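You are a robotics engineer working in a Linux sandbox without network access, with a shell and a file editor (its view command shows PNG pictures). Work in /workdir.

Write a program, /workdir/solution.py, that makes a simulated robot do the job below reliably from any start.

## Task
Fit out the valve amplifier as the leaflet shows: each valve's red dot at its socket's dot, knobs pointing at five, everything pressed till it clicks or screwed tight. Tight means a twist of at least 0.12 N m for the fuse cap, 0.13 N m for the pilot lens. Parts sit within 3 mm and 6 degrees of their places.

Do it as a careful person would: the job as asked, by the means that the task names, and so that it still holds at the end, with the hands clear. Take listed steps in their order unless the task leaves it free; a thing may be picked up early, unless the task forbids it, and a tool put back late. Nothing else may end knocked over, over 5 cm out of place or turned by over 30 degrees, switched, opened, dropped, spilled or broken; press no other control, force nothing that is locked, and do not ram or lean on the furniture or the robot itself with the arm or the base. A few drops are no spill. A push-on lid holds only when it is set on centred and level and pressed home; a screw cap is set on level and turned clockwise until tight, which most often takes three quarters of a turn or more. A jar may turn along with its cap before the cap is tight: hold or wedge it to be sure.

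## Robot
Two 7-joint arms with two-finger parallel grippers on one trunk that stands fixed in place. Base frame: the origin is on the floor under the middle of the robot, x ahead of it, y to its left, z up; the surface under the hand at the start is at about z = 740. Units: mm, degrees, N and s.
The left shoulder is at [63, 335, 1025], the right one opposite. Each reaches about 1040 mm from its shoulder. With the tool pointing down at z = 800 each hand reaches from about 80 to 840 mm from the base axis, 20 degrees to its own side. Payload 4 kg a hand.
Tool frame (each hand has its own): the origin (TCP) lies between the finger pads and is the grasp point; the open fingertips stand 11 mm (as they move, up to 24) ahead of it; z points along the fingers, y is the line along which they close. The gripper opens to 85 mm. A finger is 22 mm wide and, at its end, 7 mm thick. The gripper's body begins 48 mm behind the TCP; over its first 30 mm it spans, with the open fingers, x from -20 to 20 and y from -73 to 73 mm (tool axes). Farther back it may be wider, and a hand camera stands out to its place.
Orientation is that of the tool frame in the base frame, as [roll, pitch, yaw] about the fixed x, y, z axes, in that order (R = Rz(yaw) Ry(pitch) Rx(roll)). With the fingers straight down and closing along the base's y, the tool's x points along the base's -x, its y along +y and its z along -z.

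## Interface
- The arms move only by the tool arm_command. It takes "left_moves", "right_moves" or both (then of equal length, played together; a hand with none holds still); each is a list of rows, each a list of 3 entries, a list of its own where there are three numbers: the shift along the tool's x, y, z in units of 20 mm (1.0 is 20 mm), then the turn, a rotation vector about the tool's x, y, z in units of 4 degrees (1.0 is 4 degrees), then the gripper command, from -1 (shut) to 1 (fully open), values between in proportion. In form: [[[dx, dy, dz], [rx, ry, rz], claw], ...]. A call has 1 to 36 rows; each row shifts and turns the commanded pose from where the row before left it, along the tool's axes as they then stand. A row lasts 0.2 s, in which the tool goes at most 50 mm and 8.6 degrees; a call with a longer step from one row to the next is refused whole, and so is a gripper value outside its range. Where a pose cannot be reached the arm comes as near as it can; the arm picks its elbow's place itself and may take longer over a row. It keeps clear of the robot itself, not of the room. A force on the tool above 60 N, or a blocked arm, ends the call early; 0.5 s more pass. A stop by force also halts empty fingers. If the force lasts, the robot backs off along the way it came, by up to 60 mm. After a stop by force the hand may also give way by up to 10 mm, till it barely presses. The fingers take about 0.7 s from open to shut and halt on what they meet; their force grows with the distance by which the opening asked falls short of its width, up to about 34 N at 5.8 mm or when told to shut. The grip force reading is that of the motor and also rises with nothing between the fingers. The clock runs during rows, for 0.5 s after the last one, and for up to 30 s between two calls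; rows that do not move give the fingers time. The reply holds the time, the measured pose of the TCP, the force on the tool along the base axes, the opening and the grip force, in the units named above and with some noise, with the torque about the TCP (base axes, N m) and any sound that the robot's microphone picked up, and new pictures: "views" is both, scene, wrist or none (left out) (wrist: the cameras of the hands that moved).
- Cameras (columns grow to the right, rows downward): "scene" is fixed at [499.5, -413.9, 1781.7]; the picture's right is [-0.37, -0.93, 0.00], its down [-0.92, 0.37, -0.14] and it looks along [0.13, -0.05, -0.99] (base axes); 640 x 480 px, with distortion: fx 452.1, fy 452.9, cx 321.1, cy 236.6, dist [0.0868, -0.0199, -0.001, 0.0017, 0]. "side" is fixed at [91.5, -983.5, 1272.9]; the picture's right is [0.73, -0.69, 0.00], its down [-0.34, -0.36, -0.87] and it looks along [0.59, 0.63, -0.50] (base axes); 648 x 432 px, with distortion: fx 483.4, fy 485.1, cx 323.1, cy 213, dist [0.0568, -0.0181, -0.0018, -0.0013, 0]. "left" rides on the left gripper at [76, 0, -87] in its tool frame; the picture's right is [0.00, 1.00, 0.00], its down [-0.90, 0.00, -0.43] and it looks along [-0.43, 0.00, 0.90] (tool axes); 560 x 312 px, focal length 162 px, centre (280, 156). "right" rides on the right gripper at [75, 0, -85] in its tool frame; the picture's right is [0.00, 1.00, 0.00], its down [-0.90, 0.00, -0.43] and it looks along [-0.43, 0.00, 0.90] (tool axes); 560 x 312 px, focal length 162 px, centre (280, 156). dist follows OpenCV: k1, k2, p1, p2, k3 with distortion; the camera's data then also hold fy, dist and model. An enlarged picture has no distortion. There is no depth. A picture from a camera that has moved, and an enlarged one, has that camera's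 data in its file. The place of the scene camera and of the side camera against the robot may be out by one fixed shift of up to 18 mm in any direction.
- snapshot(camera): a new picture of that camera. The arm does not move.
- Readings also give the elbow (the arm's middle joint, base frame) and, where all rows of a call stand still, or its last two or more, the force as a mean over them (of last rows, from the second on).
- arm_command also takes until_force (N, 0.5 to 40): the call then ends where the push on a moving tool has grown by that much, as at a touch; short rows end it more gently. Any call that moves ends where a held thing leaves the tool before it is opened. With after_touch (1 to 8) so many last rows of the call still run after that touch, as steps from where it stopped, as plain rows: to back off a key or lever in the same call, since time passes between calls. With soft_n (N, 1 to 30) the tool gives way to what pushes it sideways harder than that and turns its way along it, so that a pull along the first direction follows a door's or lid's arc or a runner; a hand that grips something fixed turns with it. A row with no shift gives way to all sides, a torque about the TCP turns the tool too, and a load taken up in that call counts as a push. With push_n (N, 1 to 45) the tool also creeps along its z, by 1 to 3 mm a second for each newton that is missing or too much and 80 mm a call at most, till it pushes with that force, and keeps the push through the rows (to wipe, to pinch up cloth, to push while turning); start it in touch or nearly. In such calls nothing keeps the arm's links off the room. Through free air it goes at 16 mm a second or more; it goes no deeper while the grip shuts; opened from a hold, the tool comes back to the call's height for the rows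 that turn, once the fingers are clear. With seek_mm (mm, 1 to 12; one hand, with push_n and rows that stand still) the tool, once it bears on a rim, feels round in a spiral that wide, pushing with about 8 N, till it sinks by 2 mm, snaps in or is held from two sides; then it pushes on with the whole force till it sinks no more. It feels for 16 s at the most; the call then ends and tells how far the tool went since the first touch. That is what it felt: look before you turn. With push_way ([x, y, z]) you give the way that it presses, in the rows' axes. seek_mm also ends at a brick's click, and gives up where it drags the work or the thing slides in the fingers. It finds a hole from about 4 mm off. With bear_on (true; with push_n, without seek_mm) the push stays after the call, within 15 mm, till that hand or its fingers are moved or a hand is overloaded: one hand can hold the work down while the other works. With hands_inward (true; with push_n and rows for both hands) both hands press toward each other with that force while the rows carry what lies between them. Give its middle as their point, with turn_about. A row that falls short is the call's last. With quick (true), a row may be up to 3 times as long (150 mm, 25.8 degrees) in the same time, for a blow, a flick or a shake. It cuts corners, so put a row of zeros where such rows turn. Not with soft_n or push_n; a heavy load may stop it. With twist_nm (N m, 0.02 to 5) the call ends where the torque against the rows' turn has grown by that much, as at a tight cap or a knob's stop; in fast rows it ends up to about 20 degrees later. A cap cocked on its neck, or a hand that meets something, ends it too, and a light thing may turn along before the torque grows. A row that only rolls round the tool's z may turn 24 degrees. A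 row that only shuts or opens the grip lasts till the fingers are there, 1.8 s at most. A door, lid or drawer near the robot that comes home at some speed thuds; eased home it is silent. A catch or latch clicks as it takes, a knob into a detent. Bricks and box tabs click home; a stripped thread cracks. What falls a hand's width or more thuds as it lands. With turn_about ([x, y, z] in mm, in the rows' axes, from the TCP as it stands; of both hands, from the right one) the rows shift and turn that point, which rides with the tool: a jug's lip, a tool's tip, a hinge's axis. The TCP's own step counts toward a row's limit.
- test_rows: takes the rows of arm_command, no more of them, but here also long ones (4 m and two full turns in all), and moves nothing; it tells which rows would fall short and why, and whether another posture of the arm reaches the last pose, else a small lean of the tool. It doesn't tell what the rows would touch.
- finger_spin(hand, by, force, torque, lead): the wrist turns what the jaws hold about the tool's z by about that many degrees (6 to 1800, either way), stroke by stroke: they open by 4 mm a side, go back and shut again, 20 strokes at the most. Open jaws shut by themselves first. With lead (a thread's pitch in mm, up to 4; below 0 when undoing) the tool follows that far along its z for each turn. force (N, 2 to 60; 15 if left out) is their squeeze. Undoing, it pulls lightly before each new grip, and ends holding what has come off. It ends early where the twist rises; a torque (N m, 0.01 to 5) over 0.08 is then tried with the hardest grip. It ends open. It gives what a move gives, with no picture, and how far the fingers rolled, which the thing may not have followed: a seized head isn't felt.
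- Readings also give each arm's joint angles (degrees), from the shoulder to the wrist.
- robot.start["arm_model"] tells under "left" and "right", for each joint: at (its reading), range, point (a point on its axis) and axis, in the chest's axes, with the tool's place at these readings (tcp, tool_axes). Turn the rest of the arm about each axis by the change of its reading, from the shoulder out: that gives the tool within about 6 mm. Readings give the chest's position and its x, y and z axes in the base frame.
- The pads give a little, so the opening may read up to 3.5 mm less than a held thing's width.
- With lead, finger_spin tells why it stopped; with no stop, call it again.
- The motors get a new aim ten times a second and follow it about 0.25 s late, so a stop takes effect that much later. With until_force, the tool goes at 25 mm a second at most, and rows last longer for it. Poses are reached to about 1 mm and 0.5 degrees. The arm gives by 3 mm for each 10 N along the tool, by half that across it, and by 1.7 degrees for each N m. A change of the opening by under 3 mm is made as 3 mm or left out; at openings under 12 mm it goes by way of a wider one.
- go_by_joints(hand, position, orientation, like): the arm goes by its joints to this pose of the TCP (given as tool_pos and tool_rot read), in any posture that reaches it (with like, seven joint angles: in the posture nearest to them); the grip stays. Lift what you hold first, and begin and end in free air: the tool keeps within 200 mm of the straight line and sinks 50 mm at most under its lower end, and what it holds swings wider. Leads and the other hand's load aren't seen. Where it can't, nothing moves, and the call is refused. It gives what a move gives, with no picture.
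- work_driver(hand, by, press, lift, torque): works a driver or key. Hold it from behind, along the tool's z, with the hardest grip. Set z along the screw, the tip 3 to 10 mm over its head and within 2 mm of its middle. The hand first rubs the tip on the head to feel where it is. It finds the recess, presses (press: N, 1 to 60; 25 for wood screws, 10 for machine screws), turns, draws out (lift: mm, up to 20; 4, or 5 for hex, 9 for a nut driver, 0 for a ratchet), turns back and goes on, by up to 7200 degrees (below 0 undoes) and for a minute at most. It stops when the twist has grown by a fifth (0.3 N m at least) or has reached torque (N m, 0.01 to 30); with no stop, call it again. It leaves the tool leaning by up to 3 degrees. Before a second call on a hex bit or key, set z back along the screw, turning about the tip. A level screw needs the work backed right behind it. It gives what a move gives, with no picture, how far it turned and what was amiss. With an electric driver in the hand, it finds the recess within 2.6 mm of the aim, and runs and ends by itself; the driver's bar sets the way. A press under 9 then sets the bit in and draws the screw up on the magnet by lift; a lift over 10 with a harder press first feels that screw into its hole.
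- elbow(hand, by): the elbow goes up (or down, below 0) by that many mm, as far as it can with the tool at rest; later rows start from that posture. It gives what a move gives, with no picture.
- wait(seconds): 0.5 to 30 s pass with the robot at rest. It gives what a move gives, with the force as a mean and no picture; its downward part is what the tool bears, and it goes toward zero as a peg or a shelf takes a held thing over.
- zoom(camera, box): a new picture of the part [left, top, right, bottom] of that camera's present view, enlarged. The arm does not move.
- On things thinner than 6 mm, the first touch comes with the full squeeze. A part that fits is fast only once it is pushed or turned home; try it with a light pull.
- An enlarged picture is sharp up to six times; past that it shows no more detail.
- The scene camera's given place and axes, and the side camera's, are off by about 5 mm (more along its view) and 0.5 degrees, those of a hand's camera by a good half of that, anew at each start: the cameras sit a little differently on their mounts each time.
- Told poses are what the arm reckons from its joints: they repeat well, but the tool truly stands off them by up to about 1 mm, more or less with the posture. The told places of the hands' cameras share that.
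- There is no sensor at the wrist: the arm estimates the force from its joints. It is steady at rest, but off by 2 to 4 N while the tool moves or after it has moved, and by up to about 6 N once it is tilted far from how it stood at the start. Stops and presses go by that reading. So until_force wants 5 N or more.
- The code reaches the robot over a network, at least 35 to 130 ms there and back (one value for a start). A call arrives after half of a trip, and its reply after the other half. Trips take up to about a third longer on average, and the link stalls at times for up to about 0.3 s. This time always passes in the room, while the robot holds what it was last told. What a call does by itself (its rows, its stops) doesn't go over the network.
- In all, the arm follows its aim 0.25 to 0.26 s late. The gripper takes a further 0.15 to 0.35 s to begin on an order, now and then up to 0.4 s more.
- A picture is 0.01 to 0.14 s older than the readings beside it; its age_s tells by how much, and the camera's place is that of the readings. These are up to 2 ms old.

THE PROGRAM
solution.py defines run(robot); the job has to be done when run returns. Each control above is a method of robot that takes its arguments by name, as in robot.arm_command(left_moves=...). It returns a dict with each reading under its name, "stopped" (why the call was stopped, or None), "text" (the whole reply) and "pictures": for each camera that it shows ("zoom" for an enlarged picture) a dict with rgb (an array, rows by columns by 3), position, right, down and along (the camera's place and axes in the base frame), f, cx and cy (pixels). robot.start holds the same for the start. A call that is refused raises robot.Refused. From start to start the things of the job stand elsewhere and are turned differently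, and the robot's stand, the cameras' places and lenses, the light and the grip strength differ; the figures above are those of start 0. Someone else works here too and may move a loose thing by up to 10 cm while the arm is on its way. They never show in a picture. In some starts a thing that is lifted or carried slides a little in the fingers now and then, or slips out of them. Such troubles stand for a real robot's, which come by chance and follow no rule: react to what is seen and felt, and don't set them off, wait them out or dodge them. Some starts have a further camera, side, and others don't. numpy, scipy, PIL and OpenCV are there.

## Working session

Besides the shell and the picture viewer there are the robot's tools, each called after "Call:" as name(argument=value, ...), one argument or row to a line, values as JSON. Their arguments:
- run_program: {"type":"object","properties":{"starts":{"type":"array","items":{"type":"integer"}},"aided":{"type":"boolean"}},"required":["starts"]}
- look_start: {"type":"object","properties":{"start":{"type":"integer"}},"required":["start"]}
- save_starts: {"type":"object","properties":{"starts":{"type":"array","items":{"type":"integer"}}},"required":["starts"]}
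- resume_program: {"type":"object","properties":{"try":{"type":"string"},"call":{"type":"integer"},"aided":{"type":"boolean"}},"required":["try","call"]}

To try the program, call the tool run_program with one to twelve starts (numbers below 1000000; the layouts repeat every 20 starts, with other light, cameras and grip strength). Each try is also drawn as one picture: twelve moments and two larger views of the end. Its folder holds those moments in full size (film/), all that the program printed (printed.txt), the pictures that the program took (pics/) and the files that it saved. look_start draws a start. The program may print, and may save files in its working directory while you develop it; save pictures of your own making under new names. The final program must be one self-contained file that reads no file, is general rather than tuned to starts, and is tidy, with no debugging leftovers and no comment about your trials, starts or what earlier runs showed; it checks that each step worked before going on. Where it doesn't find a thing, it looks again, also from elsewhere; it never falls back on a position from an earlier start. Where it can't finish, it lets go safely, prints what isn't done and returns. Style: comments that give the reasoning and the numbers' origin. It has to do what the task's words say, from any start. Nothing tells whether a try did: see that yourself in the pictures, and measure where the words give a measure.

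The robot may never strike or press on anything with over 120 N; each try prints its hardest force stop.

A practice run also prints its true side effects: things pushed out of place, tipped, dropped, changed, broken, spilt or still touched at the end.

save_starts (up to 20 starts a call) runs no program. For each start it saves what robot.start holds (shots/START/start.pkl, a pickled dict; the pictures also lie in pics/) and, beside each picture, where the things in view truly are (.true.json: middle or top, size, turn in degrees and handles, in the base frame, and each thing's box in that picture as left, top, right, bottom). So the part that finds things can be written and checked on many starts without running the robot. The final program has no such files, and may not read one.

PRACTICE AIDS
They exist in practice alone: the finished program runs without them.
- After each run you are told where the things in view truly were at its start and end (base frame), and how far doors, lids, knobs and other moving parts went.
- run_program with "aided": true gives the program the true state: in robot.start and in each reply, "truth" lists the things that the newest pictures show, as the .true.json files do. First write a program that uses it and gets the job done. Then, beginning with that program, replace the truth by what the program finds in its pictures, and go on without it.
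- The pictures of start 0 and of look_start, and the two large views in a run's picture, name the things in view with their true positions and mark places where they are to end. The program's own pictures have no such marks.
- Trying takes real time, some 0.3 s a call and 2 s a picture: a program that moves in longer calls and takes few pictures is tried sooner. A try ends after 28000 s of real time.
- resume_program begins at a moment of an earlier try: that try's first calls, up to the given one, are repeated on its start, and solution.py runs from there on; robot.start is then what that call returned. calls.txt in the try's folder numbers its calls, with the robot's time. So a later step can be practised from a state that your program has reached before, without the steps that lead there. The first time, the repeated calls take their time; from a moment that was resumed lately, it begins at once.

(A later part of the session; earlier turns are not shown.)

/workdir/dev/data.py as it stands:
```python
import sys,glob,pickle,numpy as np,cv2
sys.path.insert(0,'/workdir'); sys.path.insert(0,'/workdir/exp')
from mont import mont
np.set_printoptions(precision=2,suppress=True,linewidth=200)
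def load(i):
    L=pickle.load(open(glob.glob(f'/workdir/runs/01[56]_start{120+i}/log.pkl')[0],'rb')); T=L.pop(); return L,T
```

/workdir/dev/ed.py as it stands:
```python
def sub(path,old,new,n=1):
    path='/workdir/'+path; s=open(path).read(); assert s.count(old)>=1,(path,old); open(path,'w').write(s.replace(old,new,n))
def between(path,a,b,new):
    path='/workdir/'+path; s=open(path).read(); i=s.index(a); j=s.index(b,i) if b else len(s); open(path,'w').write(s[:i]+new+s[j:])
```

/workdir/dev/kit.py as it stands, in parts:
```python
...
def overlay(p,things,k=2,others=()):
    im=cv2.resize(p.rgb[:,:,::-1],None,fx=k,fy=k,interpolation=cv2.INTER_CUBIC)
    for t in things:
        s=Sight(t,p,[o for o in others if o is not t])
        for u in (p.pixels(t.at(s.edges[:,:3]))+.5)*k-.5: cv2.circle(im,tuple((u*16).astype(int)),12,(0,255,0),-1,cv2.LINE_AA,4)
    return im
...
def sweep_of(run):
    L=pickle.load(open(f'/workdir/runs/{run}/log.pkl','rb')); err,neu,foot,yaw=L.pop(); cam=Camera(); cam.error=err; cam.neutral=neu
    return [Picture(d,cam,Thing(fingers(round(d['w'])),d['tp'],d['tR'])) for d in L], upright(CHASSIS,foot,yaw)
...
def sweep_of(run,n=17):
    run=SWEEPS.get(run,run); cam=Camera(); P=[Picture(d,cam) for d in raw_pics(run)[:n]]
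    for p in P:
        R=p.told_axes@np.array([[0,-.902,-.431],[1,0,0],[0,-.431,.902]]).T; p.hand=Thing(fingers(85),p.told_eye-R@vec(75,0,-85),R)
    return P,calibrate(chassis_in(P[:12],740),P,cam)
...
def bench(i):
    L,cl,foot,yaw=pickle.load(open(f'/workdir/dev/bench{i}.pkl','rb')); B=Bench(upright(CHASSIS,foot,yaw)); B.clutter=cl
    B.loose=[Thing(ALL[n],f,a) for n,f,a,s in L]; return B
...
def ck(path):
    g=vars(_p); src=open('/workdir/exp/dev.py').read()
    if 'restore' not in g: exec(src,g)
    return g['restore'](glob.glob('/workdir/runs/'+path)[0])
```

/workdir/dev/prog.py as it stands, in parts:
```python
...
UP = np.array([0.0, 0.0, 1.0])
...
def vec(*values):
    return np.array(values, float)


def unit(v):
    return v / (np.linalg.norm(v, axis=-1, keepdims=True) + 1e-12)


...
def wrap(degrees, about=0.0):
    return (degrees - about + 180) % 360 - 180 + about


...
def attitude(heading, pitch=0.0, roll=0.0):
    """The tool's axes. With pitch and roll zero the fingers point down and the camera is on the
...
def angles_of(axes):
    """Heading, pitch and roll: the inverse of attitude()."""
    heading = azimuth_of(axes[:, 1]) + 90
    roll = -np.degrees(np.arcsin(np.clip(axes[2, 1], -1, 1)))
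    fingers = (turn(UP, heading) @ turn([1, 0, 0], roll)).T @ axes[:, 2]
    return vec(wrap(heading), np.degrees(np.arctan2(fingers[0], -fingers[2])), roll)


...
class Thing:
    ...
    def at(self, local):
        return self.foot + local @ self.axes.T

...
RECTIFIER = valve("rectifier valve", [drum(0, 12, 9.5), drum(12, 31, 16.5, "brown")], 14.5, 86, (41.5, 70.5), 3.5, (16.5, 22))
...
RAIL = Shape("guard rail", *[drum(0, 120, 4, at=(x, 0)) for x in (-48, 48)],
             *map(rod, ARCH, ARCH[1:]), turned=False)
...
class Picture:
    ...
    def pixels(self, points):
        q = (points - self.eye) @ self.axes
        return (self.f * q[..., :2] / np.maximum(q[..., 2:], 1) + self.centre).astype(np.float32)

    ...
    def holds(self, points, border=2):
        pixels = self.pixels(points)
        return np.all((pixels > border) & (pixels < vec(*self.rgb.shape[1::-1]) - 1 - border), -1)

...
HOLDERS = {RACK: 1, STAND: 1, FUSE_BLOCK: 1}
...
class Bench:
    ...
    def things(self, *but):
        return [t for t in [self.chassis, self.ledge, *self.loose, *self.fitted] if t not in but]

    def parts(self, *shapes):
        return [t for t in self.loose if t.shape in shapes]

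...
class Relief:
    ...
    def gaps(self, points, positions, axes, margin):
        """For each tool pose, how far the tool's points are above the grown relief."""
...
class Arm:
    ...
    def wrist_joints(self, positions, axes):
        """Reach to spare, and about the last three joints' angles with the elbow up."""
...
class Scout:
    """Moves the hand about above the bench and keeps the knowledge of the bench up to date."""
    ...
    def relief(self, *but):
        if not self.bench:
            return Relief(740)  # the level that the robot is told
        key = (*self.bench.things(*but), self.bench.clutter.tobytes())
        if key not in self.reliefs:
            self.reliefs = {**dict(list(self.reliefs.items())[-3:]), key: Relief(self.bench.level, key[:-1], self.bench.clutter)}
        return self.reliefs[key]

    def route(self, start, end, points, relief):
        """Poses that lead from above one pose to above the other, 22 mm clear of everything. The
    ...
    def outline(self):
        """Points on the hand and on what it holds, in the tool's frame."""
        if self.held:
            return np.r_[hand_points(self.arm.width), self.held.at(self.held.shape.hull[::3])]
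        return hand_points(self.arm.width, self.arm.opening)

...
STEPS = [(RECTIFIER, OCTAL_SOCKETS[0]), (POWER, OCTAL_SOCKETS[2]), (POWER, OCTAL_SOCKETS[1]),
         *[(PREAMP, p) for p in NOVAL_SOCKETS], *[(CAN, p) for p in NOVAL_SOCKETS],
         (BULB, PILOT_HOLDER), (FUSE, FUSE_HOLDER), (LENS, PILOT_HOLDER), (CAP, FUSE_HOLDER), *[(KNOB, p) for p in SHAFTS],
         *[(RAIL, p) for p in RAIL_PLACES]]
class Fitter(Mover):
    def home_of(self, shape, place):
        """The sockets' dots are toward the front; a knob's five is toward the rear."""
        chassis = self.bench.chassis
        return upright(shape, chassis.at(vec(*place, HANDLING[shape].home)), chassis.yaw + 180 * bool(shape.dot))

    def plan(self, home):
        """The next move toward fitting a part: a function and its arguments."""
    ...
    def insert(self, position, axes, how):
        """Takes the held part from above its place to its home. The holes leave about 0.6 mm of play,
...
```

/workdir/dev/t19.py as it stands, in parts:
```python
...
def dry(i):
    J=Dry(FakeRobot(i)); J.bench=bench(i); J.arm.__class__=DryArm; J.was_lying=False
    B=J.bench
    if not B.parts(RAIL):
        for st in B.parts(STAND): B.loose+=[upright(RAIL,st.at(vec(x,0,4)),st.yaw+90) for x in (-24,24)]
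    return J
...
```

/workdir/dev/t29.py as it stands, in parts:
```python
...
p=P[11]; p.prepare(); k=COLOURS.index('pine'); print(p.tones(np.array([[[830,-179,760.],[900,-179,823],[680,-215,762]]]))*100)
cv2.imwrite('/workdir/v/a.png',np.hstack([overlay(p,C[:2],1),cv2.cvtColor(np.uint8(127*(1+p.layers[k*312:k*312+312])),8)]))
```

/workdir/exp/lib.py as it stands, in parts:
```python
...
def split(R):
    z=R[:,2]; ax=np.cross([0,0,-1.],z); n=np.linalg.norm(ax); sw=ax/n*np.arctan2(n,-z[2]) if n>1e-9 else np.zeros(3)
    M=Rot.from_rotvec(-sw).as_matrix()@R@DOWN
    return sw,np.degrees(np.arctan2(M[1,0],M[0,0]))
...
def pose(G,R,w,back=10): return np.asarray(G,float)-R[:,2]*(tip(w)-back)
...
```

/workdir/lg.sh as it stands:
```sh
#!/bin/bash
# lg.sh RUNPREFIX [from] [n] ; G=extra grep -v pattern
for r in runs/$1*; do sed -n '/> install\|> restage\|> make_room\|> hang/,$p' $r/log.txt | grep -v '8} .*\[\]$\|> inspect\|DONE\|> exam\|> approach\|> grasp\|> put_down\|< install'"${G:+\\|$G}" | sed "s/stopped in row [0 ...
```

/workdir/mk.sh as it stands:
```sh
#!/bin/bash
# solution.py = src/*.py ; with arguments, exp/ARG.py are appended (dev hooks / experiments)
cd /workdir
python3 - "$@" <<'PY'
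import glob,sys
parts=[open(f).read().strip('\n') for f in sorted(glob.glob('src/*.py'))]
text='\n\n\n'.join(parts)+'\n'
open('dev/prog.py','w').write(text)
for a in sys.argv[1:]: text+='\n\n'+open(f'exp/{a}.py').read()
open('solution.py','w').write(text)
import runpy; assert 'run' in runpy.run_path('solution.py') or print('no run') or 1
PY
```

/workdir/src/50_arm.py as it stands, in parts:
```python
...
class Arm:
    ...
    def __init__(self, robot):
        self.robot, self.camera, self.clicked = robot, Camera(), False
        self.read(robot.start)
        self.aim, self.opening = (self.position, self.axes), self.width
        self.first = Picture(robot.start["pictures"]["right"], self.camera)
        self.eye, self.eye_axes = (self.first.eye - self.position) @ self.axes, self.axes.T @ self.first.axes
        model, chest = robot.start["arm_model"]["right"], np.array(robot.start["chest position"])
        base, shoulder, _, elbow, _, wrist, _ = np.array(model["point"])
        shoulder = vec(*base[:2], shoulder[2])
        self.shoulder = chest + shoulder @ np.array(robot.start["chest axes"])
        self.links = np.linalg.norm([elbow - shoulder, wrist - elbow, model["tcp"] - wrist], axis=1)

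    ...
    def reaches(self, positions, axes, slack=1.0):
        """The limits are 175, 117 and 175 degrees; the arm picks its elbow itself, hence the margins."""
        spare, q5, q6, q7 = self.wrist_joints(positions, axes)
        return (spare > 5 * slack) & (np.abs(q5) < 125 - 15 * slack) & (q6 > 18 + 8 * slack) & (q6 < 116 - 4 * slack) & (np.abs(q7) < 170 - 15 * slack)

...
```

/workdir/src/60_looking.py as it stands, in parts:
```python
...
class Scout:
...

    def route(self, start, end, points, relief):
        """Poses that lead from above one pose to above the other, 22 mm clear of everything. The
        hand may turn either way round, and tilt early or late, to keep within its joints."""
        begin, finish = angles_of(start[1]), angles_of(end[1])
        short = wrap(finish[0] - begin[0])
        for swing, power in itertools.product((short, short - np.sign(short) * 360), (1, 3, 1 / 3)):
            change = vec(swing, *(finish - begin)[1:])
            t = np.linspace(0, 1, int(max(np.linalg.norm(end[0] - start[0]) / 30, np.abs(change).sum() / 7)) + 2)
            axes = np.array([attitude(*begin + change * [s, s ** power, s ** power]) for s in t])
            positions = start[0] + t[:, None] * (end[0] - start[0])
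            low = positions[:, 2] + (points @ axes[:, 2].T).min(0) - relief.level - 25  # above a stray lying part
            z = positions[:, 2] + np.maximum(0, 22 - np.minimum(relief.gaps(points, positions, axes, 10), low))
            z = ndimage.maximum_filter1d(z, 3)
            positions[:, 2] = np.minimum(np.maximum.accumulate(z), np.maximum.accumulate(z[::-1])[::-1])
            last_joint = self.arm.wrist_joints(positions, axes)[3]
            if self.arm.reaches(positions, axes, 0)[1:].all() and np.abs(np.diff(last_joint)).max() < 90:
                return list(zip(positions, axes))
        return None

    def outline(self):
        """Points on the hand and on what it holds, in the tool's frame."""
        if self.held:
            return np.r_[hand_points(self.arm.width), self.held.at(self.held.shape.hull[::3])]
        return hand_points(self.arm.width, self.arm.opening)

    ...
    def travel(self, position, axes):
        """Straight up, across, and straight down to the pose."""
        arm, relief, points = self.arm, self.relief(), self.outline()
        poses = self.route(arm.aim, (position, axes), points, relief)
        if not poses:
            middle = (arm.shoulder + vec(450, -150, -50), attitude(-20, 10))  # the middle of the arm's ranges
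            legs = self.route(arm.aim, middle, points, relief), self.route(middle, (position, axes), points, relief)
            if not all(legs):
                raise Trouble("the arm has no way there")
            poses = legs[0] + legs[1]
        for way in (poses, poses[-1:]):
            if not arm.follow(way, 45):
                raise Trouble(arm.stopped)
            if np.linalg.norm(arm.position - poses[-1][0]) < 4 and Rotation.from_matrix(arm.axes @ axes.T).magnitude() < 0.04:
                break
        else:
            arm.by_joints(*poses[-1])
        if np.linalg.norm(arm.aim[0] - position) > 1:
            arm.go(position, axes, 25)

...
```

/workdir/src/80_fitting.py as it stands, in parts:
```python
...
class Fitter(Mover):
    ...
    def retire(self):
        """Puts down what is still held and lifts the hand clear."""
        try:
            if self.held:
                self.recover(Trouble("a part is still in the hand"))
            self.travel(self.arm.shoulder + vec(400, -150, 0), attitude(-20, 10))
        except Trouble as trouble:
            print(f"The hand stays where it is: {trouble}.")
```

Call:
run_program(
  starts=[163,165],
  aided=true,
)

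```text
start 163: the program ran to its end; ended at 1225 s after 612 calls; force stops 0; side effects: none; picture: runs/038_start163/film.png
truly, at the start (base frame, mm): glass fuse middle [626.0, -714.0, 760.0], turned -99.0 degrees; pilot bulb middle [565.0, -598.0, 752.0], turned 113.0 degrees; guard rail middle [794.0, -208.0, 814.0], turned 11.0 degrees; guard rail middle [841.0, -199.0, 814.0], turned 11.0 degrees; rectifier valve middle [661.0, -129.0, 756.0], turned -119.0 degrees; power valve middle [646.0, -193.0, 798.0], turned -129.0 degrees; power valve middle [474.0, -172.0, 756.0], turned -108.0 degrees; preamp valve middle [707.0, -248.0, 782.0], turned -119.0 degrees; shield can middle [607.0, -539.0, 754.0], turned -96.0 degrees; preamp valve middle [647.0, -249.0, 782.0], turned -44.0 degrees; shield can middle [549.0, -498.0, 754.0], turned -160.0 degrees; preamp valve middle [508.0, -273.0, 750.0], turned -37.0 degrees; shield can middle [564.0, -406.0, 754.0], turned 7.0 degrees; pointer knob middle [483.0, -480.0, 750.0], turned -73.0 degrees; pointer knob middle [608.0, -637.0, 750.0], turned -166.0 degrees; pointer knob middle [493.0, -715.0, 750.0], turned 80.0 degrees
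truly, at the end (base frame, mm): glass fuse middle [626.0, -714.0, 760.0], turned -99.0 degrees; pilot bulb middle [565.0, -598.0, 752.0], turned 113.0 degrees; guard rail middle [794.0, -208.0, 814.0], turned 11.0 degrees; guard rail middle [841.0, -199.0, 814.0], turned 11.0 degrees; rectifier valve middle [661.0, -131.0, 756.0], turned -114.0 degrees; power valve middle [646.0, -193.0, 798.0], turned -129.0 degrees; power valve middle [474.0, -172.0, 756.0], turned -108.0 degrees; preamp valve middle [707.0, -248.0, 782.0], turned -119.0 degrees; shield can middle [607.0, -539.0, 754.0], turned -96.0 degrees; preamp valve middle [647.0, -249.0, 782.0], turned -44.0 degrees; shield can middle [549.0, -498.0, 754.0], turned -160.0 degrees; preamp valve middle [508.0, -273.0, 750.0], turned -37.0 degrees; shield can middle [564.0, -406.0, 754.0], turned 7.0 degrees; pointer knob middle [483.0, -480.0, 750.0], turned -73.0 degrees; pointer knob middle [608.0, -637.0, 750.0], turned -166.0 degrees; pointer knob middle [493.0, -715.0, 750.0], turned 80.0 degrees
Stopped: the rectifier valve could not be fitted. Not fitted: rectifier valve, power valve, power valve, preamp valve, preamp valve, preamp valve, shield can, shield can, shield can, pilot bulb, fuse, pilot lens, fuse cap, knob, knob, knob, guard rail, guard rail.

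start 165: the program ran to its end; ended at 2740 s after 1415 calls; force stops 0; side effects: none; picture: runs/038_start165/film.png
truly, at the start (base frame, mm): glass fuse middle [779.0, -784.0, 760.0], turned -100.0 degrees; pilot bulb middle [580.0, -443.0, 752.0], turned 105.0 degrees; guard rail middle [788.0, -195.0, 814.0], turned 1.0 degrees; guard rail middle [836.0, -193.0, 814.0], turned 1.0 degrees; rectifier valve middle [674.0, -107.0, 756.0], turned -8.0 degrees; power valve middle [645.0, -189.0, 798.0], turned -130.0 degrees; power valve middle [481.0, -315.0, 756.0], turned -3.0 degrees; preamp valve middle [705.0, -245.0, 782.0], turned -120.0 degrees; shield can middle [499.0, -624.0, 754.0], turned 30.0 degrees; preamp valve middle [645.0, -245.0, 782.0], turned -45.0 degrees; shield can middle [602.0, -379.0, 754.0], turned -3.0 degrees; preamp valve middle [426.0, -348.0, 750.0], turned 65.0 degrees; shield can middle [445.0, -403.0, 754.0], turned 82.0 degrees; pointer knob middle [453.0, -509.0, 750.0], turned -90.0 degrees; pointer knob middle [601.0, -588.0, 750.0], turned 117.0 degrees; pointer knob middle [619.0, -713.0, 750.0], turned -62.0 degrees
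truly, at the end (base frame, mm): glass fuse middle [728.0, -389.0, 798.0], turned -100.0 degrees; pilot bulb middle [679.0, -390.0, 806.0], turned 120.0 degrees; guard rail middle [741.0, -323.0, 844.0], turned -90.0 degrees; guard rail middle [365.0, -501.0, 744.0], turned 136.0 degrees; rectifier valve middle [793.0, -444.0, 839.0], turned -89.0 degrees; power valve middle [796.0, -546.0, 845.0], turned -88.0 degrees; power valve middle [797.0, -496.0, 846.0], turned -91.0 degrees; preamp valve middle [735.0, -522.0, 823.0], turned -90.0 degrees; shield can middle [734.0, -522.0, 826.0], turned 45.0 degrees; preamp valve middle [734.0, -470.0, 823.0], turned -90.0 degrees; shield can middle [734.0, -574.0, 826.0], turned -45.0 degrees; preamp valve middle [734.0, -574.0, 823.0], turned -90.0 degrees; shield can middle [734.0, -470.0, 826.0], turned 45.0 degrees; pointer knob middle [677.0, -460.0, 808.0], turned -90.0 degrees; pointer knob middle [677.0, -590.0, 808.0], turned -91.0 degrees; pointer knob middle [677.0, -525.0, 808.0], turned -89.0 degrees
Stopped: the guard rail could not be fitted. Not fitted: guard rail.
```

```bash
cd /workdir; grep -n 'STOCK' runs/038_start163/log.txt | head -3; W=210 ./lg.sh 038_start163 1 24; echo; grep -n '!' runs/038_start165/log.txt | cut -c1-150 | head -50
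```

```text
37: 127 114 STOCK missing {}
49: 167 154 STOCK missing {}
61: 207 196 STOCK missing {}
114 > restage rectifier [659.7 -128. 756.5] L-40 s1.16 [T [1.3 -1. -0.5] y-119.0 t92] ([-15.9 0. 25.7], A[0. 90. 0.], 29, 49.00)
120 ! grasp the fingers shut to 49 mm on the rectifier
120 ! restage the fingers shut to 49 mm on the rectifier
120 > recover the fingers shut to 49 mm on the rectifier
120 > look_again rectifier [659.7 -128. 756.5] L-40 s1.16 [T [1.3 -1. -0.5] y-117.0 t92]
154 < examine rectifier [659.6 -128.3 756.5] L-39 s1.17 [T [1.4 -0.7 -0.5] y-117.0 t92]
154 STOCK missing {}
154 > restage rectifier [659.6 -128.3 756.5] L-39 s1.17 [T [1.4 -0.7 -0.5] y-117.0 t92] ([-15.9 0. 25.7], A[0. 90. 0.], 29, 49.00)
160 ! grasp the fingers shut to 49 mm on the rectifier
160 ! restage the fingers shut to 49 mm on the rectifier
160 > recover the fingers shut to 49 mm on the rectifier
160 > look_again rectifier [659.6 -128.3 756.5] L-39 s1.17 [T [1.4 -0.7 -0.5] y-117.0 t92]
177 go_by_ {hand: right, position: [548.346165298605, -829.6, 996.8166630459191], orientation: [180.0, -14.999999999999996, 0.0]} [548.5 -829. 996.7] F [0. 1.3 0.5] w 84.8 []
196 < examine rectifier [659.8 -128.3 756.5] L-38 s1.14 [T [1.2 -0.7 -0.5] y-117.0 t92]
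196 STOCK missing {}
196 > restage rectifier [659.8 -128.3 756.5] L-38 s1.14 [T [1.2 -0.7 -0.5] y-117.0 t92] ([-15.9 0. 25.7], A[0. 90. 0.], 29, 49.00)
202 ! grasp the fingers shut to 49 mm on the rectifier
202 ! restage the fingers shut to 49 mm on the rectifier
202 > recover the fingers shut to 49 mm on the rectifier
203 > look_again rectifier [659.8 -128.3 756.5] L-38 s1.14 [T [1.2 -0.7 -0.5] y-117.0 t92]
237 < examine rectifier [659.8 -128.5 756.5] L-38 s1.19 [T [1.2 -0.5 -0.5] y-117.0 t92]
237 STOCK missing {}
237 > restage rectifier [659.8 -128.5 756.5] L-38 s1.19 [T [1.2 -0.5 -0.5] y-117.0 t92] ([-15.9 0. 25.7], A[0. 90. 0.], 29, 49.00)
243 ! grasp the fingers shut to 49 mm on the rectifier
Stopped: the rectifier valve could not be fitted. Not fitted: rectifier valve, power valve, power valve, preamp valve, preamp valve, preamp valve, shield can, shield can, shield can, pilot bulb, fuse, pilot lens, fuse cap, knob, knob, knob, guard rail, guard rail.

150: 307 311 ! approach the shield can is no longer where it was
151: 307 311 ! grasp the shield can is no longer where it was
152: 307 311 ! install the shield can is no longer where it was
323: 615 573 ! install the guard rail touches too early, so it has slid in the fingers
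328: 622 579 ! put_down the guard rail did not stay where it was put
484:1228 1414 ! fit_part the guard rail could not be fitted
```

View /workdir/runs/038_start165/film.png

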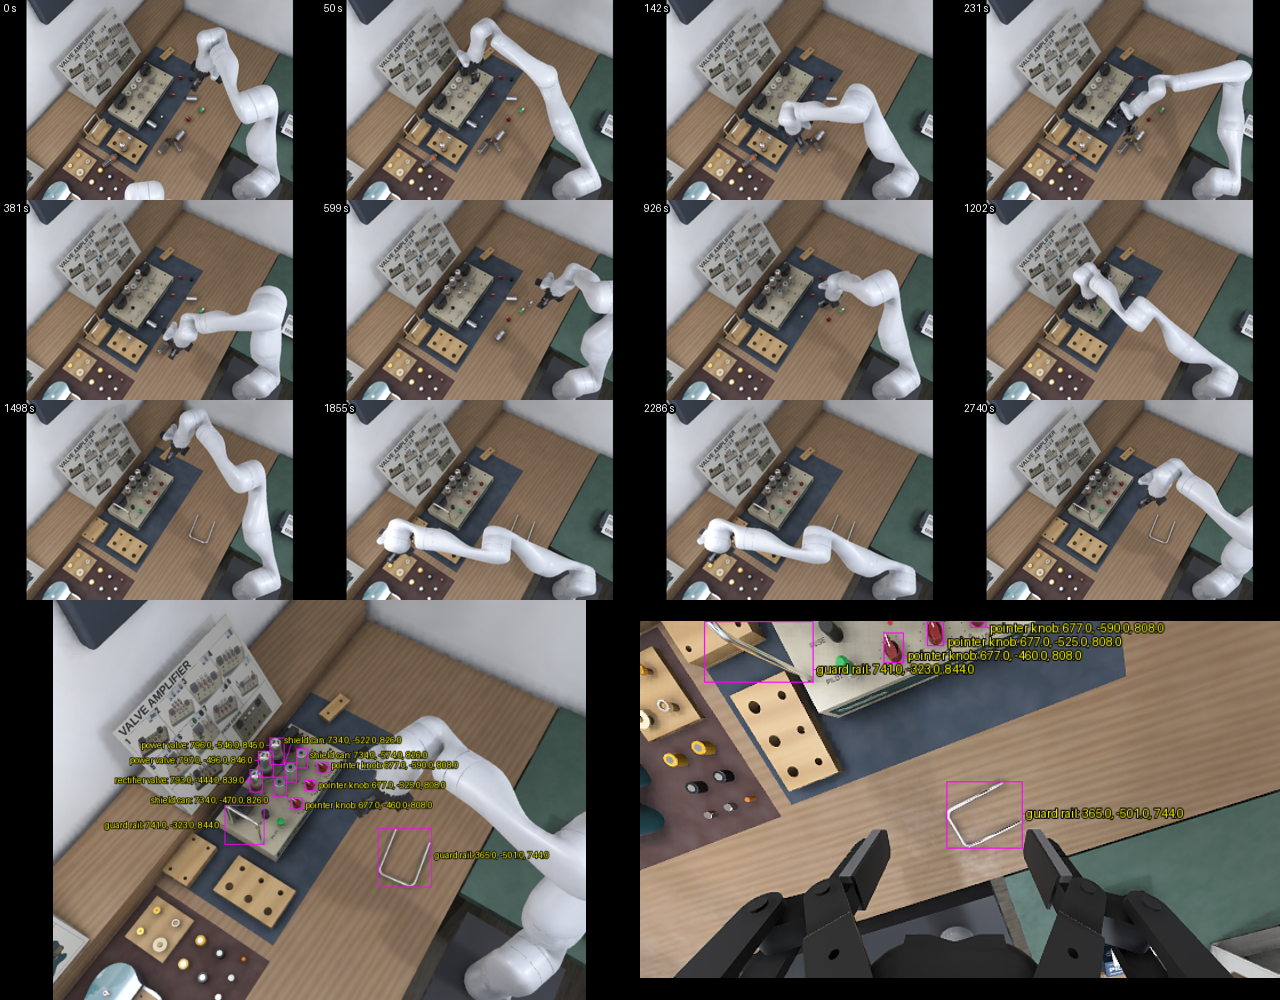

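```bash
cd /workdir && sed -n '303,330p' runs/038_start165/log.txt | cut -c1-230; echo; sed -n '114,122p' runs/038_start163/calls.txt | cut -c1-260; cat > dev/last.py <<'E'
from kit import *
import sys
run,calls=sys.argv[1],sys.argv[2:]
d=glob.glob(f'/workdir/runs/{run}*')[0]; fs=sorted(glob.glob(d+'/pics/*.png'))
ims=[]
for c in calls:
    f=[x for x in fs if int(os.path.basename(x).split('_')[0])==int(c)]
    for x in f:
        im=cv2.imread(x); cv2.putText(im,os.path.basename(x),(2,12),0,.45,(0,255,255),1); ims.append(im)
while len(ims)%2: ims.append(0*ims[0])
cv2.imwrite('/workdir/v/a.png',np.vstack([np.hstack(ims[i:i+2]) for i in range(0,len(ims),2)]))
E
ls runs/038_start163/pics | head -130 | tail -30 | tr '\n' ' '
```

```text
 586 542 > examine guard rail [ 787.5 -194.6  814. ] yaw-88.4 s1.24 [T  [ 0.5 -0.4 -0. ] y1.0 t0]
 587 544 < examine guard rail [ 787.2 -194.5  814. ] yaw-88.5 s1.21 [T  [ 0.8 -0.5 -0. ] y1.0 t0]
 588 544 > install guard rail [ 787.2 -194.5  814. ] yaw-88.5 s1.21 [T  [ 0.8 -0.5 -0. ] y1.0 t0] ([  4.5  -1.5 149.8], A[-180.   18.   -6.], 8, 28.00) guard rail [ 739.8 -322.   844. ] yaw0.1 s0.00
 588 544 > grasp guard rail [ 787.2 -194.5  814. ] yaw-88.5 s1.21 [T  [ 0.8 -0.5 -0. ] y1.0 t0] ([  4.5  -1.5 149.8], A[-180.   18.   -6.], 8, 28.00)
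 588 544 > approach guard rail [ 787.2 -194.5  814. ] yaw-88.5 s1.21 [T  [ 0.8 -0.5 -0. ] y1.0 t0] [ 783.1 -199.1  920.3] A[91.5 18.  -6. ] 28.00
 590 548       arm_co {'until_force': 8} [ 785.6 -199.1  892.9] F [ 0.2 -1.5  2. ] w 27.5 []
 595 553       arm_co {'until_force': 8} [ 734.8 -321.9  947.4] F [-0.3 -1.1  0.4] w 8.0 []
 598 554       arm_co {'until_force': 6.0} [ 735.1 -321.4  923.5] F [-1.8  0.8  2.3] w 8.0 ['stopped in row 16 (right hand): the force on the tool changed by as much as was asked; the commanded pose now ']
 600 555       arm_co {'push_n': 28, 'soft_n': 2} [ 734.9 -320.9  922.7] F [-2.5 -0.3 26.8] w 8.0 []
 602 557 > inspect guard rail [ 739.8 -322.   844. ] yaw0.1 s0.00 [T  [ 1.2 -1.  -0. ] y-90.0 t0]
 604 560 < inspect guard rail [ 740.1 -322.4  844. ] yaw0.2 s0.00 [T  [ 0.9 -0.6 -0. ] y-90.0 t0]
 604 560 < install True
 604 560 > fit_part guard rail [ 740.5 -656.   844. ] yaw0.1 s0.00
 604 560 > examine guard rail [ 835.7 -193.1  814. ] yaw-88.5 s1.24 [T  [ 4.3 -0.9 -0. ] y1.0 t0]
 606 563 < examine guard rail [ 840.3 -194.1  814. ] yaw-88.9 s1.21 [T  [-0.3  0.1 -0. ] y1.0 t0]
 606 563 > install guard rail [ 840.3 -194.1  814. ] yaw-88.9 s1.21 [T  [-0.3  0.1 -0. ] y1.0 t0] ([  4.5  -3.8 149.4], A[-180.   18.  -16.], 8, 28.00) guard rail [ 740.5 -656.   844. ] yaw0.1 s0.00
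 606 563 > grasp guard rail [ 840.3 -194.1  814. ] yaw-88.9 s1.21 [T  [-0.3  0.1 -0. ] y1.0 t0] ([  4.5  -3.8 149.4], A[-180.   18.  -16.], 8, 28.00)
 606 563 > approach guard rail [ 840.3 -194.1  814. ] yaw-88.9 s1.21 [T  [-0.3  0.1 -0. ] y1.0 t0] [ 828.1 -198.9  922.9] A[ 91.1  18.  -16. ] 28.00
 609 567       arm_co {'until_force': 8} [ 835.9 -198.8  893.5] F [ 0.1 -0.7  1.2] w 28.0 []
 615 573       arm_co {'until_force': 8} [ 735.5 -655.5  957.1] F [ 1.4 -0.5  0.9] w 8.3 ['stopped in row 7 (right hand): the force on the tool changed by as much as was asked; the commanded pose now l']
 615 573 ! install the guard rail touches too early, so it has slid in the fingers
 615 573 > recover the guard rail touches too early, so it has slid in the fingers
 615 573 > put_down arr arr
 620 576       arm_co {'until_force': 5} [ 450.8 -571.3  903.6] F [1.3 0.3 1.6] w 8.0 ['stopped in row 10 (right hand): the force on the tool changed by as much as was asked; the commanded pose now ']
 620 577 > examine guard rail [ 445.3 -569.6  810. ] yaw0.0 s0.00
 622 579 ! put_down the guard rail did not stay where it was put
 622 579 > look_again guard rail [ 445.3 -569.6  810. ] yaw0.0 s0.00
 642 607 STOCK missing {'rail stand': 1, 'guard rail': 1}

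114 249.3 s zoom
115 259.5 s arm_command
116 261.2 s arm_command
117 261.3 s zoom
118 263.8 s arm_command
119 265.0 s arm_command
120 266.1 s arm_command
121 272.9 s arm_command
122 272.9 s zoom
134_zoom.json 134_zoom.png 136_zoom.json 136_zoom.png 138_zoom.json 138_zoom.png 142_zoom.json 142_zoom.png 147_zoom.json 147_zoom.png 150_zoom.json 150_zoom.png 152_zoom.json 152_zoom.png 154_zoom.json 154_zoom.png 156_zoom.json 156_zoom.png 158_zoom.json 158_zoom.png 160_zoom.json 160_zoom.png 163_zoom.json 163_zoom.png 166_zoom.json 166_zoom.png 168_zoom.json 168_zoom.png 170_zoom.json 170_zoom.png 
```

```bash
cd /workdir/dev && cat > /tmp/d.py <<'E'
import sys; sys.path.insert(0,'/workdir/dev')
from kit import *
J=ck('038_start163/ck_154.pkl'); r=J.bench.parts(RECTIFIER)[0]
ims=[overlay(v,[r],k=1,others=J.bench.things()) for v in r.views]+[v.rgb[:,:,::-1] for v in r.views]
fs=sorted(glob.glob('/workdir/runs/038_start163/pics/*png')); print([os.path.basename(f) for f in fs[:6]])
cv2.imwrite('/workdir/v/a.png',np.vstack([np.hstack(ims[:2]),np.hstack(ims[2:])]))
E
python3 /tmp/d.py; sed -n '38,41p' ../runs/038_start163/log.txt | cut -c1-200;  sed -n '42,44p' ../runs/038_start163/log.txt | cut -c1-250
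```

```text
['000_left.png', '000_right.png', '000_scene.png', '000_side.png', '006_zoom.png', '008_zoom.png']
 127 114 > fit_part rectifier valve [ 794.5 -443.1  838.2] yaw180.0 s0.00
 128 114 > restage rectifier valve [ 659.7 -128.   756.5] L-40 s1.16 [T  [ 1.3 -1.  -0.5] y-119.0 t92] ([-15.9   0.   25.7], A[ 0. 90.  0.], 29, 49.00)
 128 114 > grasp rectifier valve [ 659.7 -128.   756.5] L-40 s1.16 [T  [ 1.3 -1.  -0.5] y-119.0 t92] ([-15.9   0.   25.7], A[ 0. 90.  0.], 29, 49.00)
 128 114 > approach rectifier valve [ 659.7 -128.   756.5] L-40 s1.16 [T  [ 1.3 -1.  -0.5] y-119.0 t92] [ 647.3 -117.6  804.7] A[-39.8  -3.5  -0. ] 49.00
 132 118       arm_co {'until_force': 8} [ 647.3 -118.4  773.2] F [ 0.9  1.3 -1.2] w 49.1 []
 132 120 ! grasp the fingers shut to 49 mm on the rectifier valve
 132 120 ! restage the fingers shut to 49 mm on the rectifier valve
```

View /workdir/v/a.png

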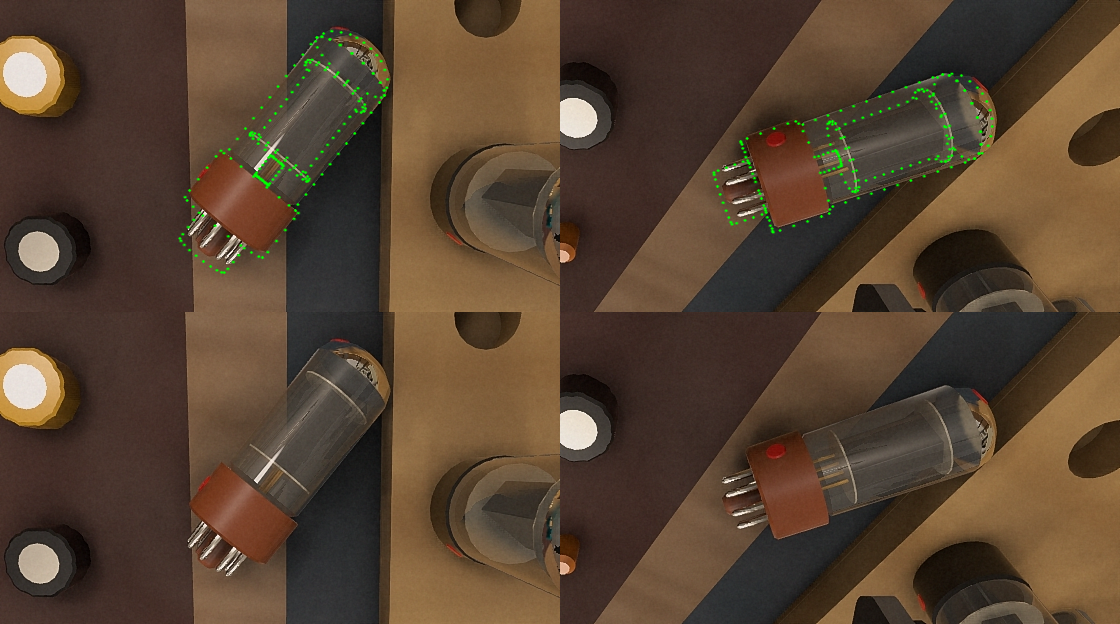

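```bash
cd /workdir/dev && cat > t30.py <<'E'
from kit import *
ims=[]
for i in map(int,sys.argv[1:]):
    P,ch=sweep_of(i); B=bench(i)
    # orthographic mosaic of the left part at z=752
    k=1.25; X,Y=np.meshgrid(np.arange(880,400,-1/k),np.arange(-40,-380,-1/k),indexing='ij'); pts=np.stack([X,Y,0*X+752],-1)
    sl=np.array([np.where(p.holds(pts),np.linalg.norm(unit(p.eye-pts)[...,:2],axis=-1),9) for p in P[:12]]); im=np.zeros(X.shape+(3,),np.uint8)
    for j,p in enumerate(P[:12]):
        m=sl.argmin(0)==j; im[m]=cv2.remap(p.rgb,p.pixels(pts),None,cv2.INTER_LINEAR)[m][:,::-1]
    for t in B.loose:
        h=cv2.convexHull(t.at(t.shape.hull)[:,:2].astype(np.float32))[:,0]; cv2.polylines(im,[np.int32(np.c_[-40-h[:,1],880-h[:,0]]*k)],True,(0,255,0),1)
    cv2.putText(im,str(i),(5,22),0,.8,(0,255,255),2); ims.append(im)
while len(ims)%3: ims.append(0*ims[0])
cv2.imwrite('/workdir/v/a.png',np.vstack([np.hstack(ims[i:i+3]) for i in range(0,len(ims),3)]))
E
python3 t30.py 1 4 7 8 9 11 && cp ../v/a.png ../v/b.png && python3 t30.py 12 13 16
```

```text
(no output)
```

View /workdir/v/b.png

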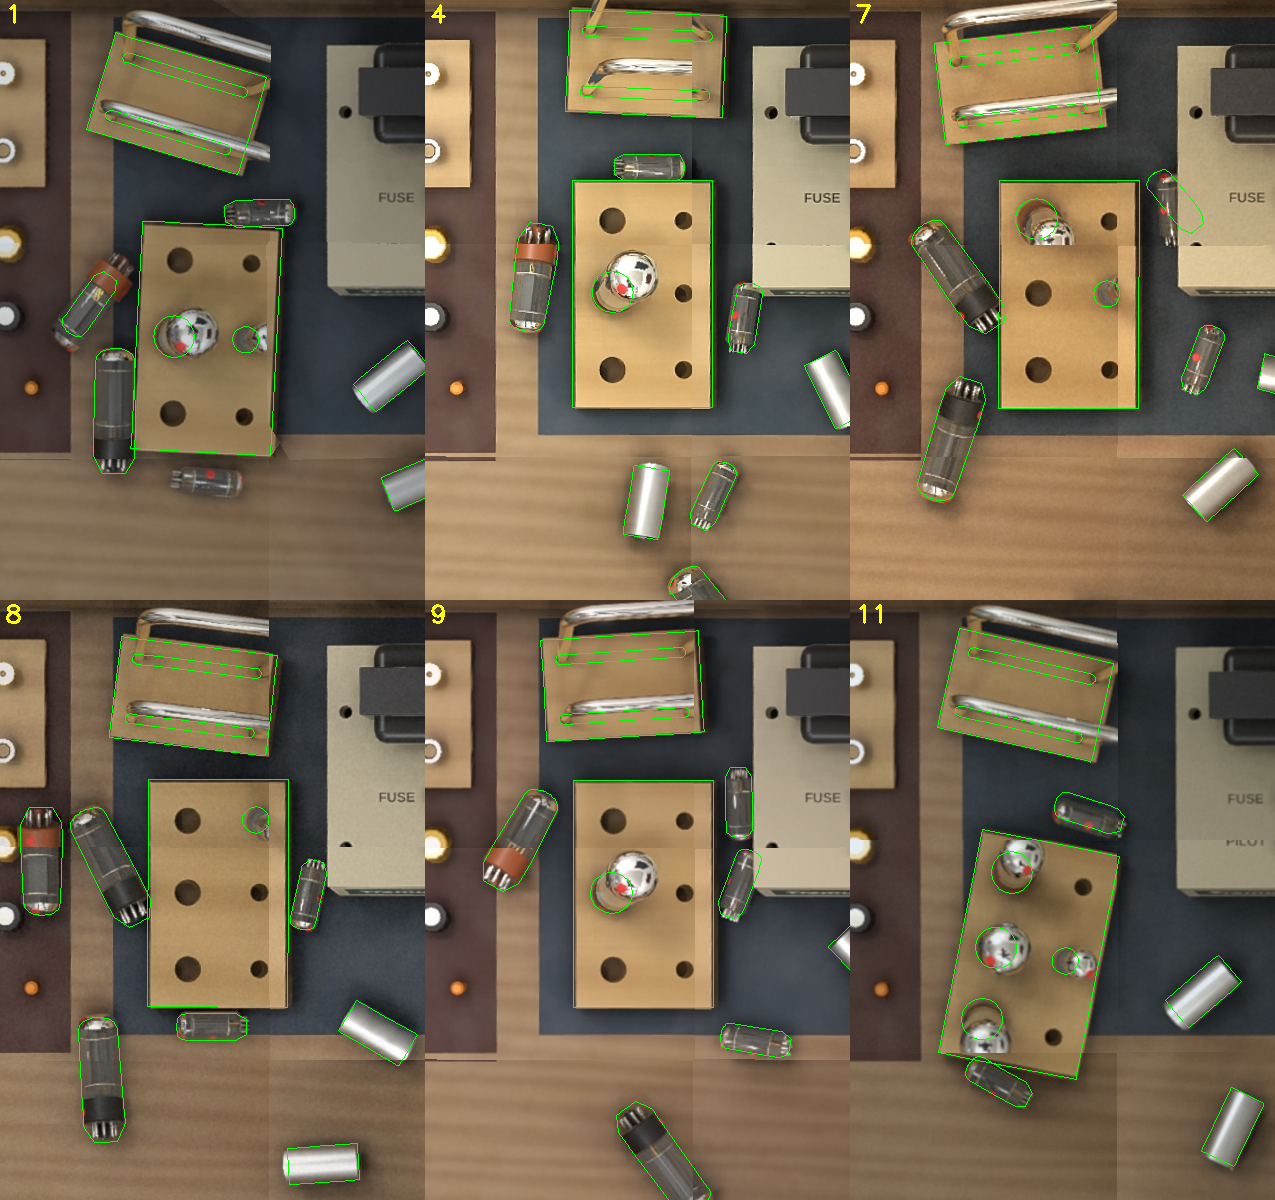

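View /workdir/v/a.png

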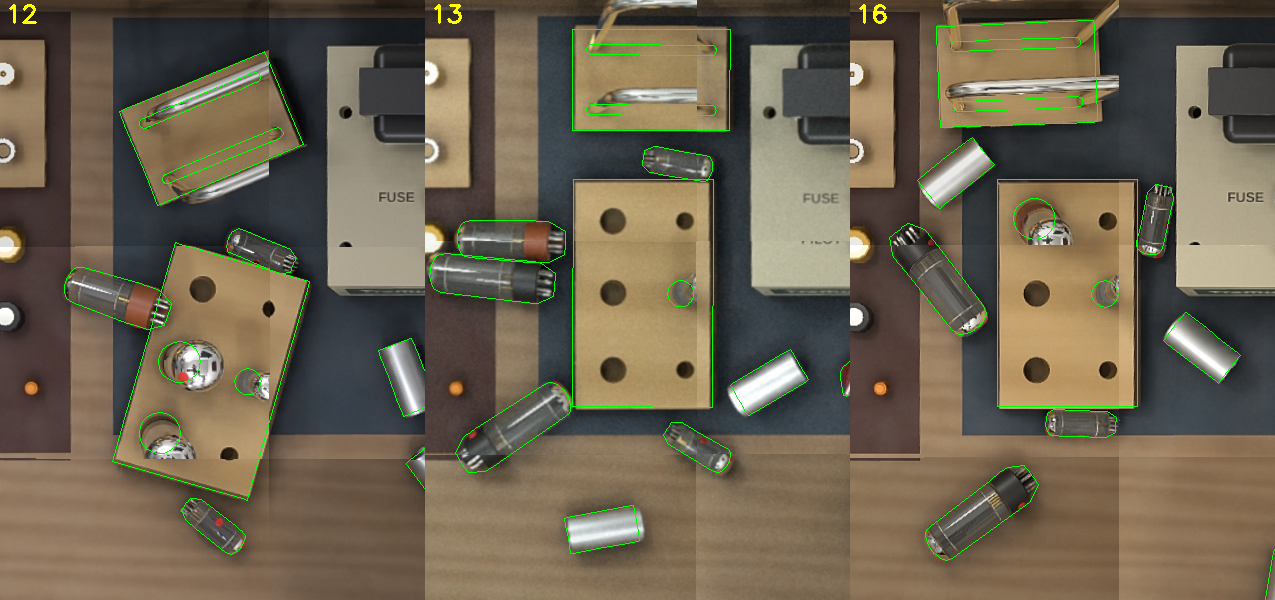

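```bash
cd /workdir/dev && cat > /tmp/d.py <<'E'
import sys; sys.path.insert(0,'/workdir/dev')
from t19 import *
old=Scout.travel
def tr(s,p,a):
    try: old(s,p,a)
    except Trouble:
        arm=s.arm; mid=(arm.shoulder + vec(450, -150, -50), attitude(-20, 10))
        print('held',s.held and s.held.shape.name,'from',arm.aim[0],angles_of(arm.aim[1]),np.array(arm.wrist_joints(*arm.aim)),'to',p,angles_of(a),np.array(arm.wrist_joints(p,a)))
        print([bool(s.route(x,y,s.outline(),s.relief())) for x,y in ((arm.aim,mid),(mid,(p,a)))])
        for dz in (40,80,120): print(dz,np.array(arm.wrist_joints(arm.aim[0]+dz*UP,arm.aim[1])),np.array(arm.wrist_joints(p+dz*UP,a)))
        raise
Scout.travel=tr
for i,steps in ((9,STEPS[:1]*2),(15,STEPS[-2:]),(13,STEPS[-2:])):
    J=dry(i); print('==',i,[r.middle for r in J.bench.parts(RAIL)])
    if i!=9: J.bench.loose=J.bench.parts(RAIL,*HOLDERS); J.bench.fitted=[J.home_of(*s) for s in STEPS[:-2]]
    try:
        for st in steps: home=J.home_of(*st); move,*args=J.plan(home); J.was_lying=True; move(*args)
    except Trouble as e: print(e)
E
OMP_NUM_THREADS=1 python3 /tmp/d.py 2>&1 | head -30
```

```text
== 9 [array([ 787.28, -199.45,  813.07]), array([ 835.2 , -196.59,  813.07])]
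held None from [ 456.4 -624.  1057.3] [-180.    0.   -0.] [ 134.98   -0.     83.07 -143.44] to [ 695.36 -120.2   805.14] [150.49  13.5    0.  ] [ 11.11  -9.28  94.69 136.51]
[True, False]
40 [ 111.33   -0.     90.18 -143.44] [  5.55  -9.43 101.13 135.44]
80 [  86.09   -0.     97.73 -143.44] [ -2.15 -10.   112.18 133.47]
120 [  59.42   -0.    106.06 -143.44] [-11.9  -10.23 115.13 132.9 ]
the arm has no way there
== 15 [array([ 796.  , -222.63,  814.69]), array([ 843.97, -221.04,  814.69])]
held guard rail from [ 839.82 -225.7   923.93] [ 91.9  18.  -18. ] [ 20.12 -19.38  72.36  97.52] to [ 735.24 -656.36  973.6 ] [ 0. 18. -2.] [31.52 -7.1  73.95 29.89]
[False, True]
40 [  9.07 -18.73  80.11  94.77] [16.72 -6.89 82.24 28.85]
80 [ -3.98 -18.46  92.81  90.5 ] [ 0.05 -6.9  98.42 26.9 ]
120 [-18.93 -18.53  95.51  89.59] [-18.38  -6.98 101.9   26.47]
the arm has no way there
== 13 [array([ 791.94, -220.96,  816.67]), array([ 839.94, -221.12,  816.67])]
held guard rail from [ 835.63 -225.62  925.91] [ 89.81  18.   -18.  ] [ 27.33 -18.96  69.4   95.96] to [ 736.03 -656.16  975.58] [ 0.08 18.   -2.  ] [30.48 -7.1  74.41 29.88]
[False, True]
40 [ 16.07 -18.24  76.38  93.5 ] [15.6  -6.89 82.85 28.82]
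80 [  2.79 -17.73  86.96  90.04] [-1.15 -6.93 99.3  26.84]
120 [-12.4  -17.78  95.19  87.4 ] [-19.65  -6.99 102.01  26.5 ]
the arm has no way there
```

```bash
cd /workdir/dev && python3 - <<'E'
from ed import *
between('src/60_looking.py','    def route(','    def outline','''    def route(self, start, end, points, relief):
        """Poses that lead from above one pose to above the other, 22 mm clear of everything. To keep
        within its joints the hand may turn either way round, tilt early or late, and draw in toward
        the robot at either end before it turns."""
        begin, finish = np.r_[start[0], angles_of(start[1])], np.r_[end[0], angles_of(end[1])]
        short = wrap(finish[3] - begin[3])
        inward = [np.r_[self.arm.nimble[:2] - pose[:2], 0, 0, 0, 0] for pose in (begin, finish)]
        for pulls, swing, power in itertools.product(((0, 0), (0.4, 0), (0, 0.4), (0.4, 0.4)), (short, short - np.sign(short) * 360), (1, 3, 1 / 3)):
            finish[3] = begin[3] + swing
            stops, rows = [begin, begin + pulls[0] * inward[0], finish + pulls[1] * inward[1], finish], [begin]
            for a, b in zip(stops, stops[1:]):
                t = np.linspace(0, 1, int(np.ceil(max(np.linalg.norm((b - a)[:3]) / 30, np.abs(b - a)[3:].sum() / 7))) + 1)[1:, None]
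                rows += list(a + (b - a) * t ** vec(1, 1, 1, 1, power, power))
            positions, axes = np.array(rows)[:, :3], attitude(*np.array(rows).T[3:])
            low = positions[:, 2] + (points @ axes[:, 2].T).min(0) - relief.level - 25  # above a stray lying part
            z = positions[:, 2] + np.maximum(0, 22 - np.minimum(relief.gaps(points, positions, axes, 10), low))
            z = ndimage.maximum_filter1d(z, 3)
            positions[:, 2] = np.minimum(np.maximum.accumulate(z), np.maximum.accumulate(z[::-1])[::-1])
            last_joint = self.arm.wrist_joints(positions, axes)[3]
            if self.arm.reaches(positions, axes, 0)[1:].all() and (np.abs(np.diff(last_joint)) < 90).all():
                return list(zip(positions, axes))
        return None

''')
sub('src/60_looking.py','''            middle = (arm.shoulder + vec(450, -150, -50), attitude(-20, 10))  # the middle of the arm's ranges
''','''            middle = arm.nimble, attitude(-20, 10)
''')
sub('src/50_arm.py','''        self.links =''','''        self.nimble = self.shoulder + vec(450, -150, -50)  # here the joints are in the middle of their ranges
        self.links =''')
sub('src/80_fitting.py','self.travel(self.arm.shoulder + vec(400, -150, 0), attitude(-20, 10))','self.travel(self.arm.nimble + 50 * UP, attitude(-20, 10))')
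E
cd .. && ./mk.sh dev job && OMP_NUM_THREADS=1 python3 /tmp/d.py 2>&1 | head -30
```

```text
== 9 [array([ 787.28, -199.45,  813.07]), array([ 835.2 , -196.59,  813.07])]
== 15 [array([ 796.  , -222.63,  814.69]), array([ 843.97, -221.04,  814.69])]
held guard rail from [ 839.82 -225.7   923.93] [ 91.9  18.  -18. ] [ 20.12 -19.38  72.36  97.52] to [ 735.24 -656.36  973.6 ] [ 0. 18. -2.] [31.52 -7.1  73.95 29.89]
[False, True]
40 [  9.07 -18.73  80.11  94.77] [16.72 -6.89 82.24 28.85]
80 [ -3.98 -18.46  92.81  90.5 ] [ 0.05 -6.9  98.42 26.9 ]
120 [-18.93 -18.53  95.51  89.59] [-18.38  -6.98 101.9   26.47]
the arm has no way there
== 13 [array([ 791.94, -220.96,  816.67]), array([ 839.94, -221.12,  816.67])]
held guard rail from [ 835.63 -225.62  925.91] [ 89.81  18.   -18.  ] [ 27.33 -18.96  69.4   95.96] to [ 736.03 -656.16  975.58] [ 0.08 18.   -2.  ] [30.48 -7.1  74.41 29.88]
[False, True]
40 [ 16.07 -18.24  76.38  93.5 ] [15.6  -6.89 82.85 28.82]
80 [  2.79 -17.73  86.96  90.04] [-1.15 -6.93 99.3  26.84]
120 [-12.4  -17.78  95.19  87.4 ] [-19.65  -6.99 102.01  26.5 ]
the arm has no way there
```

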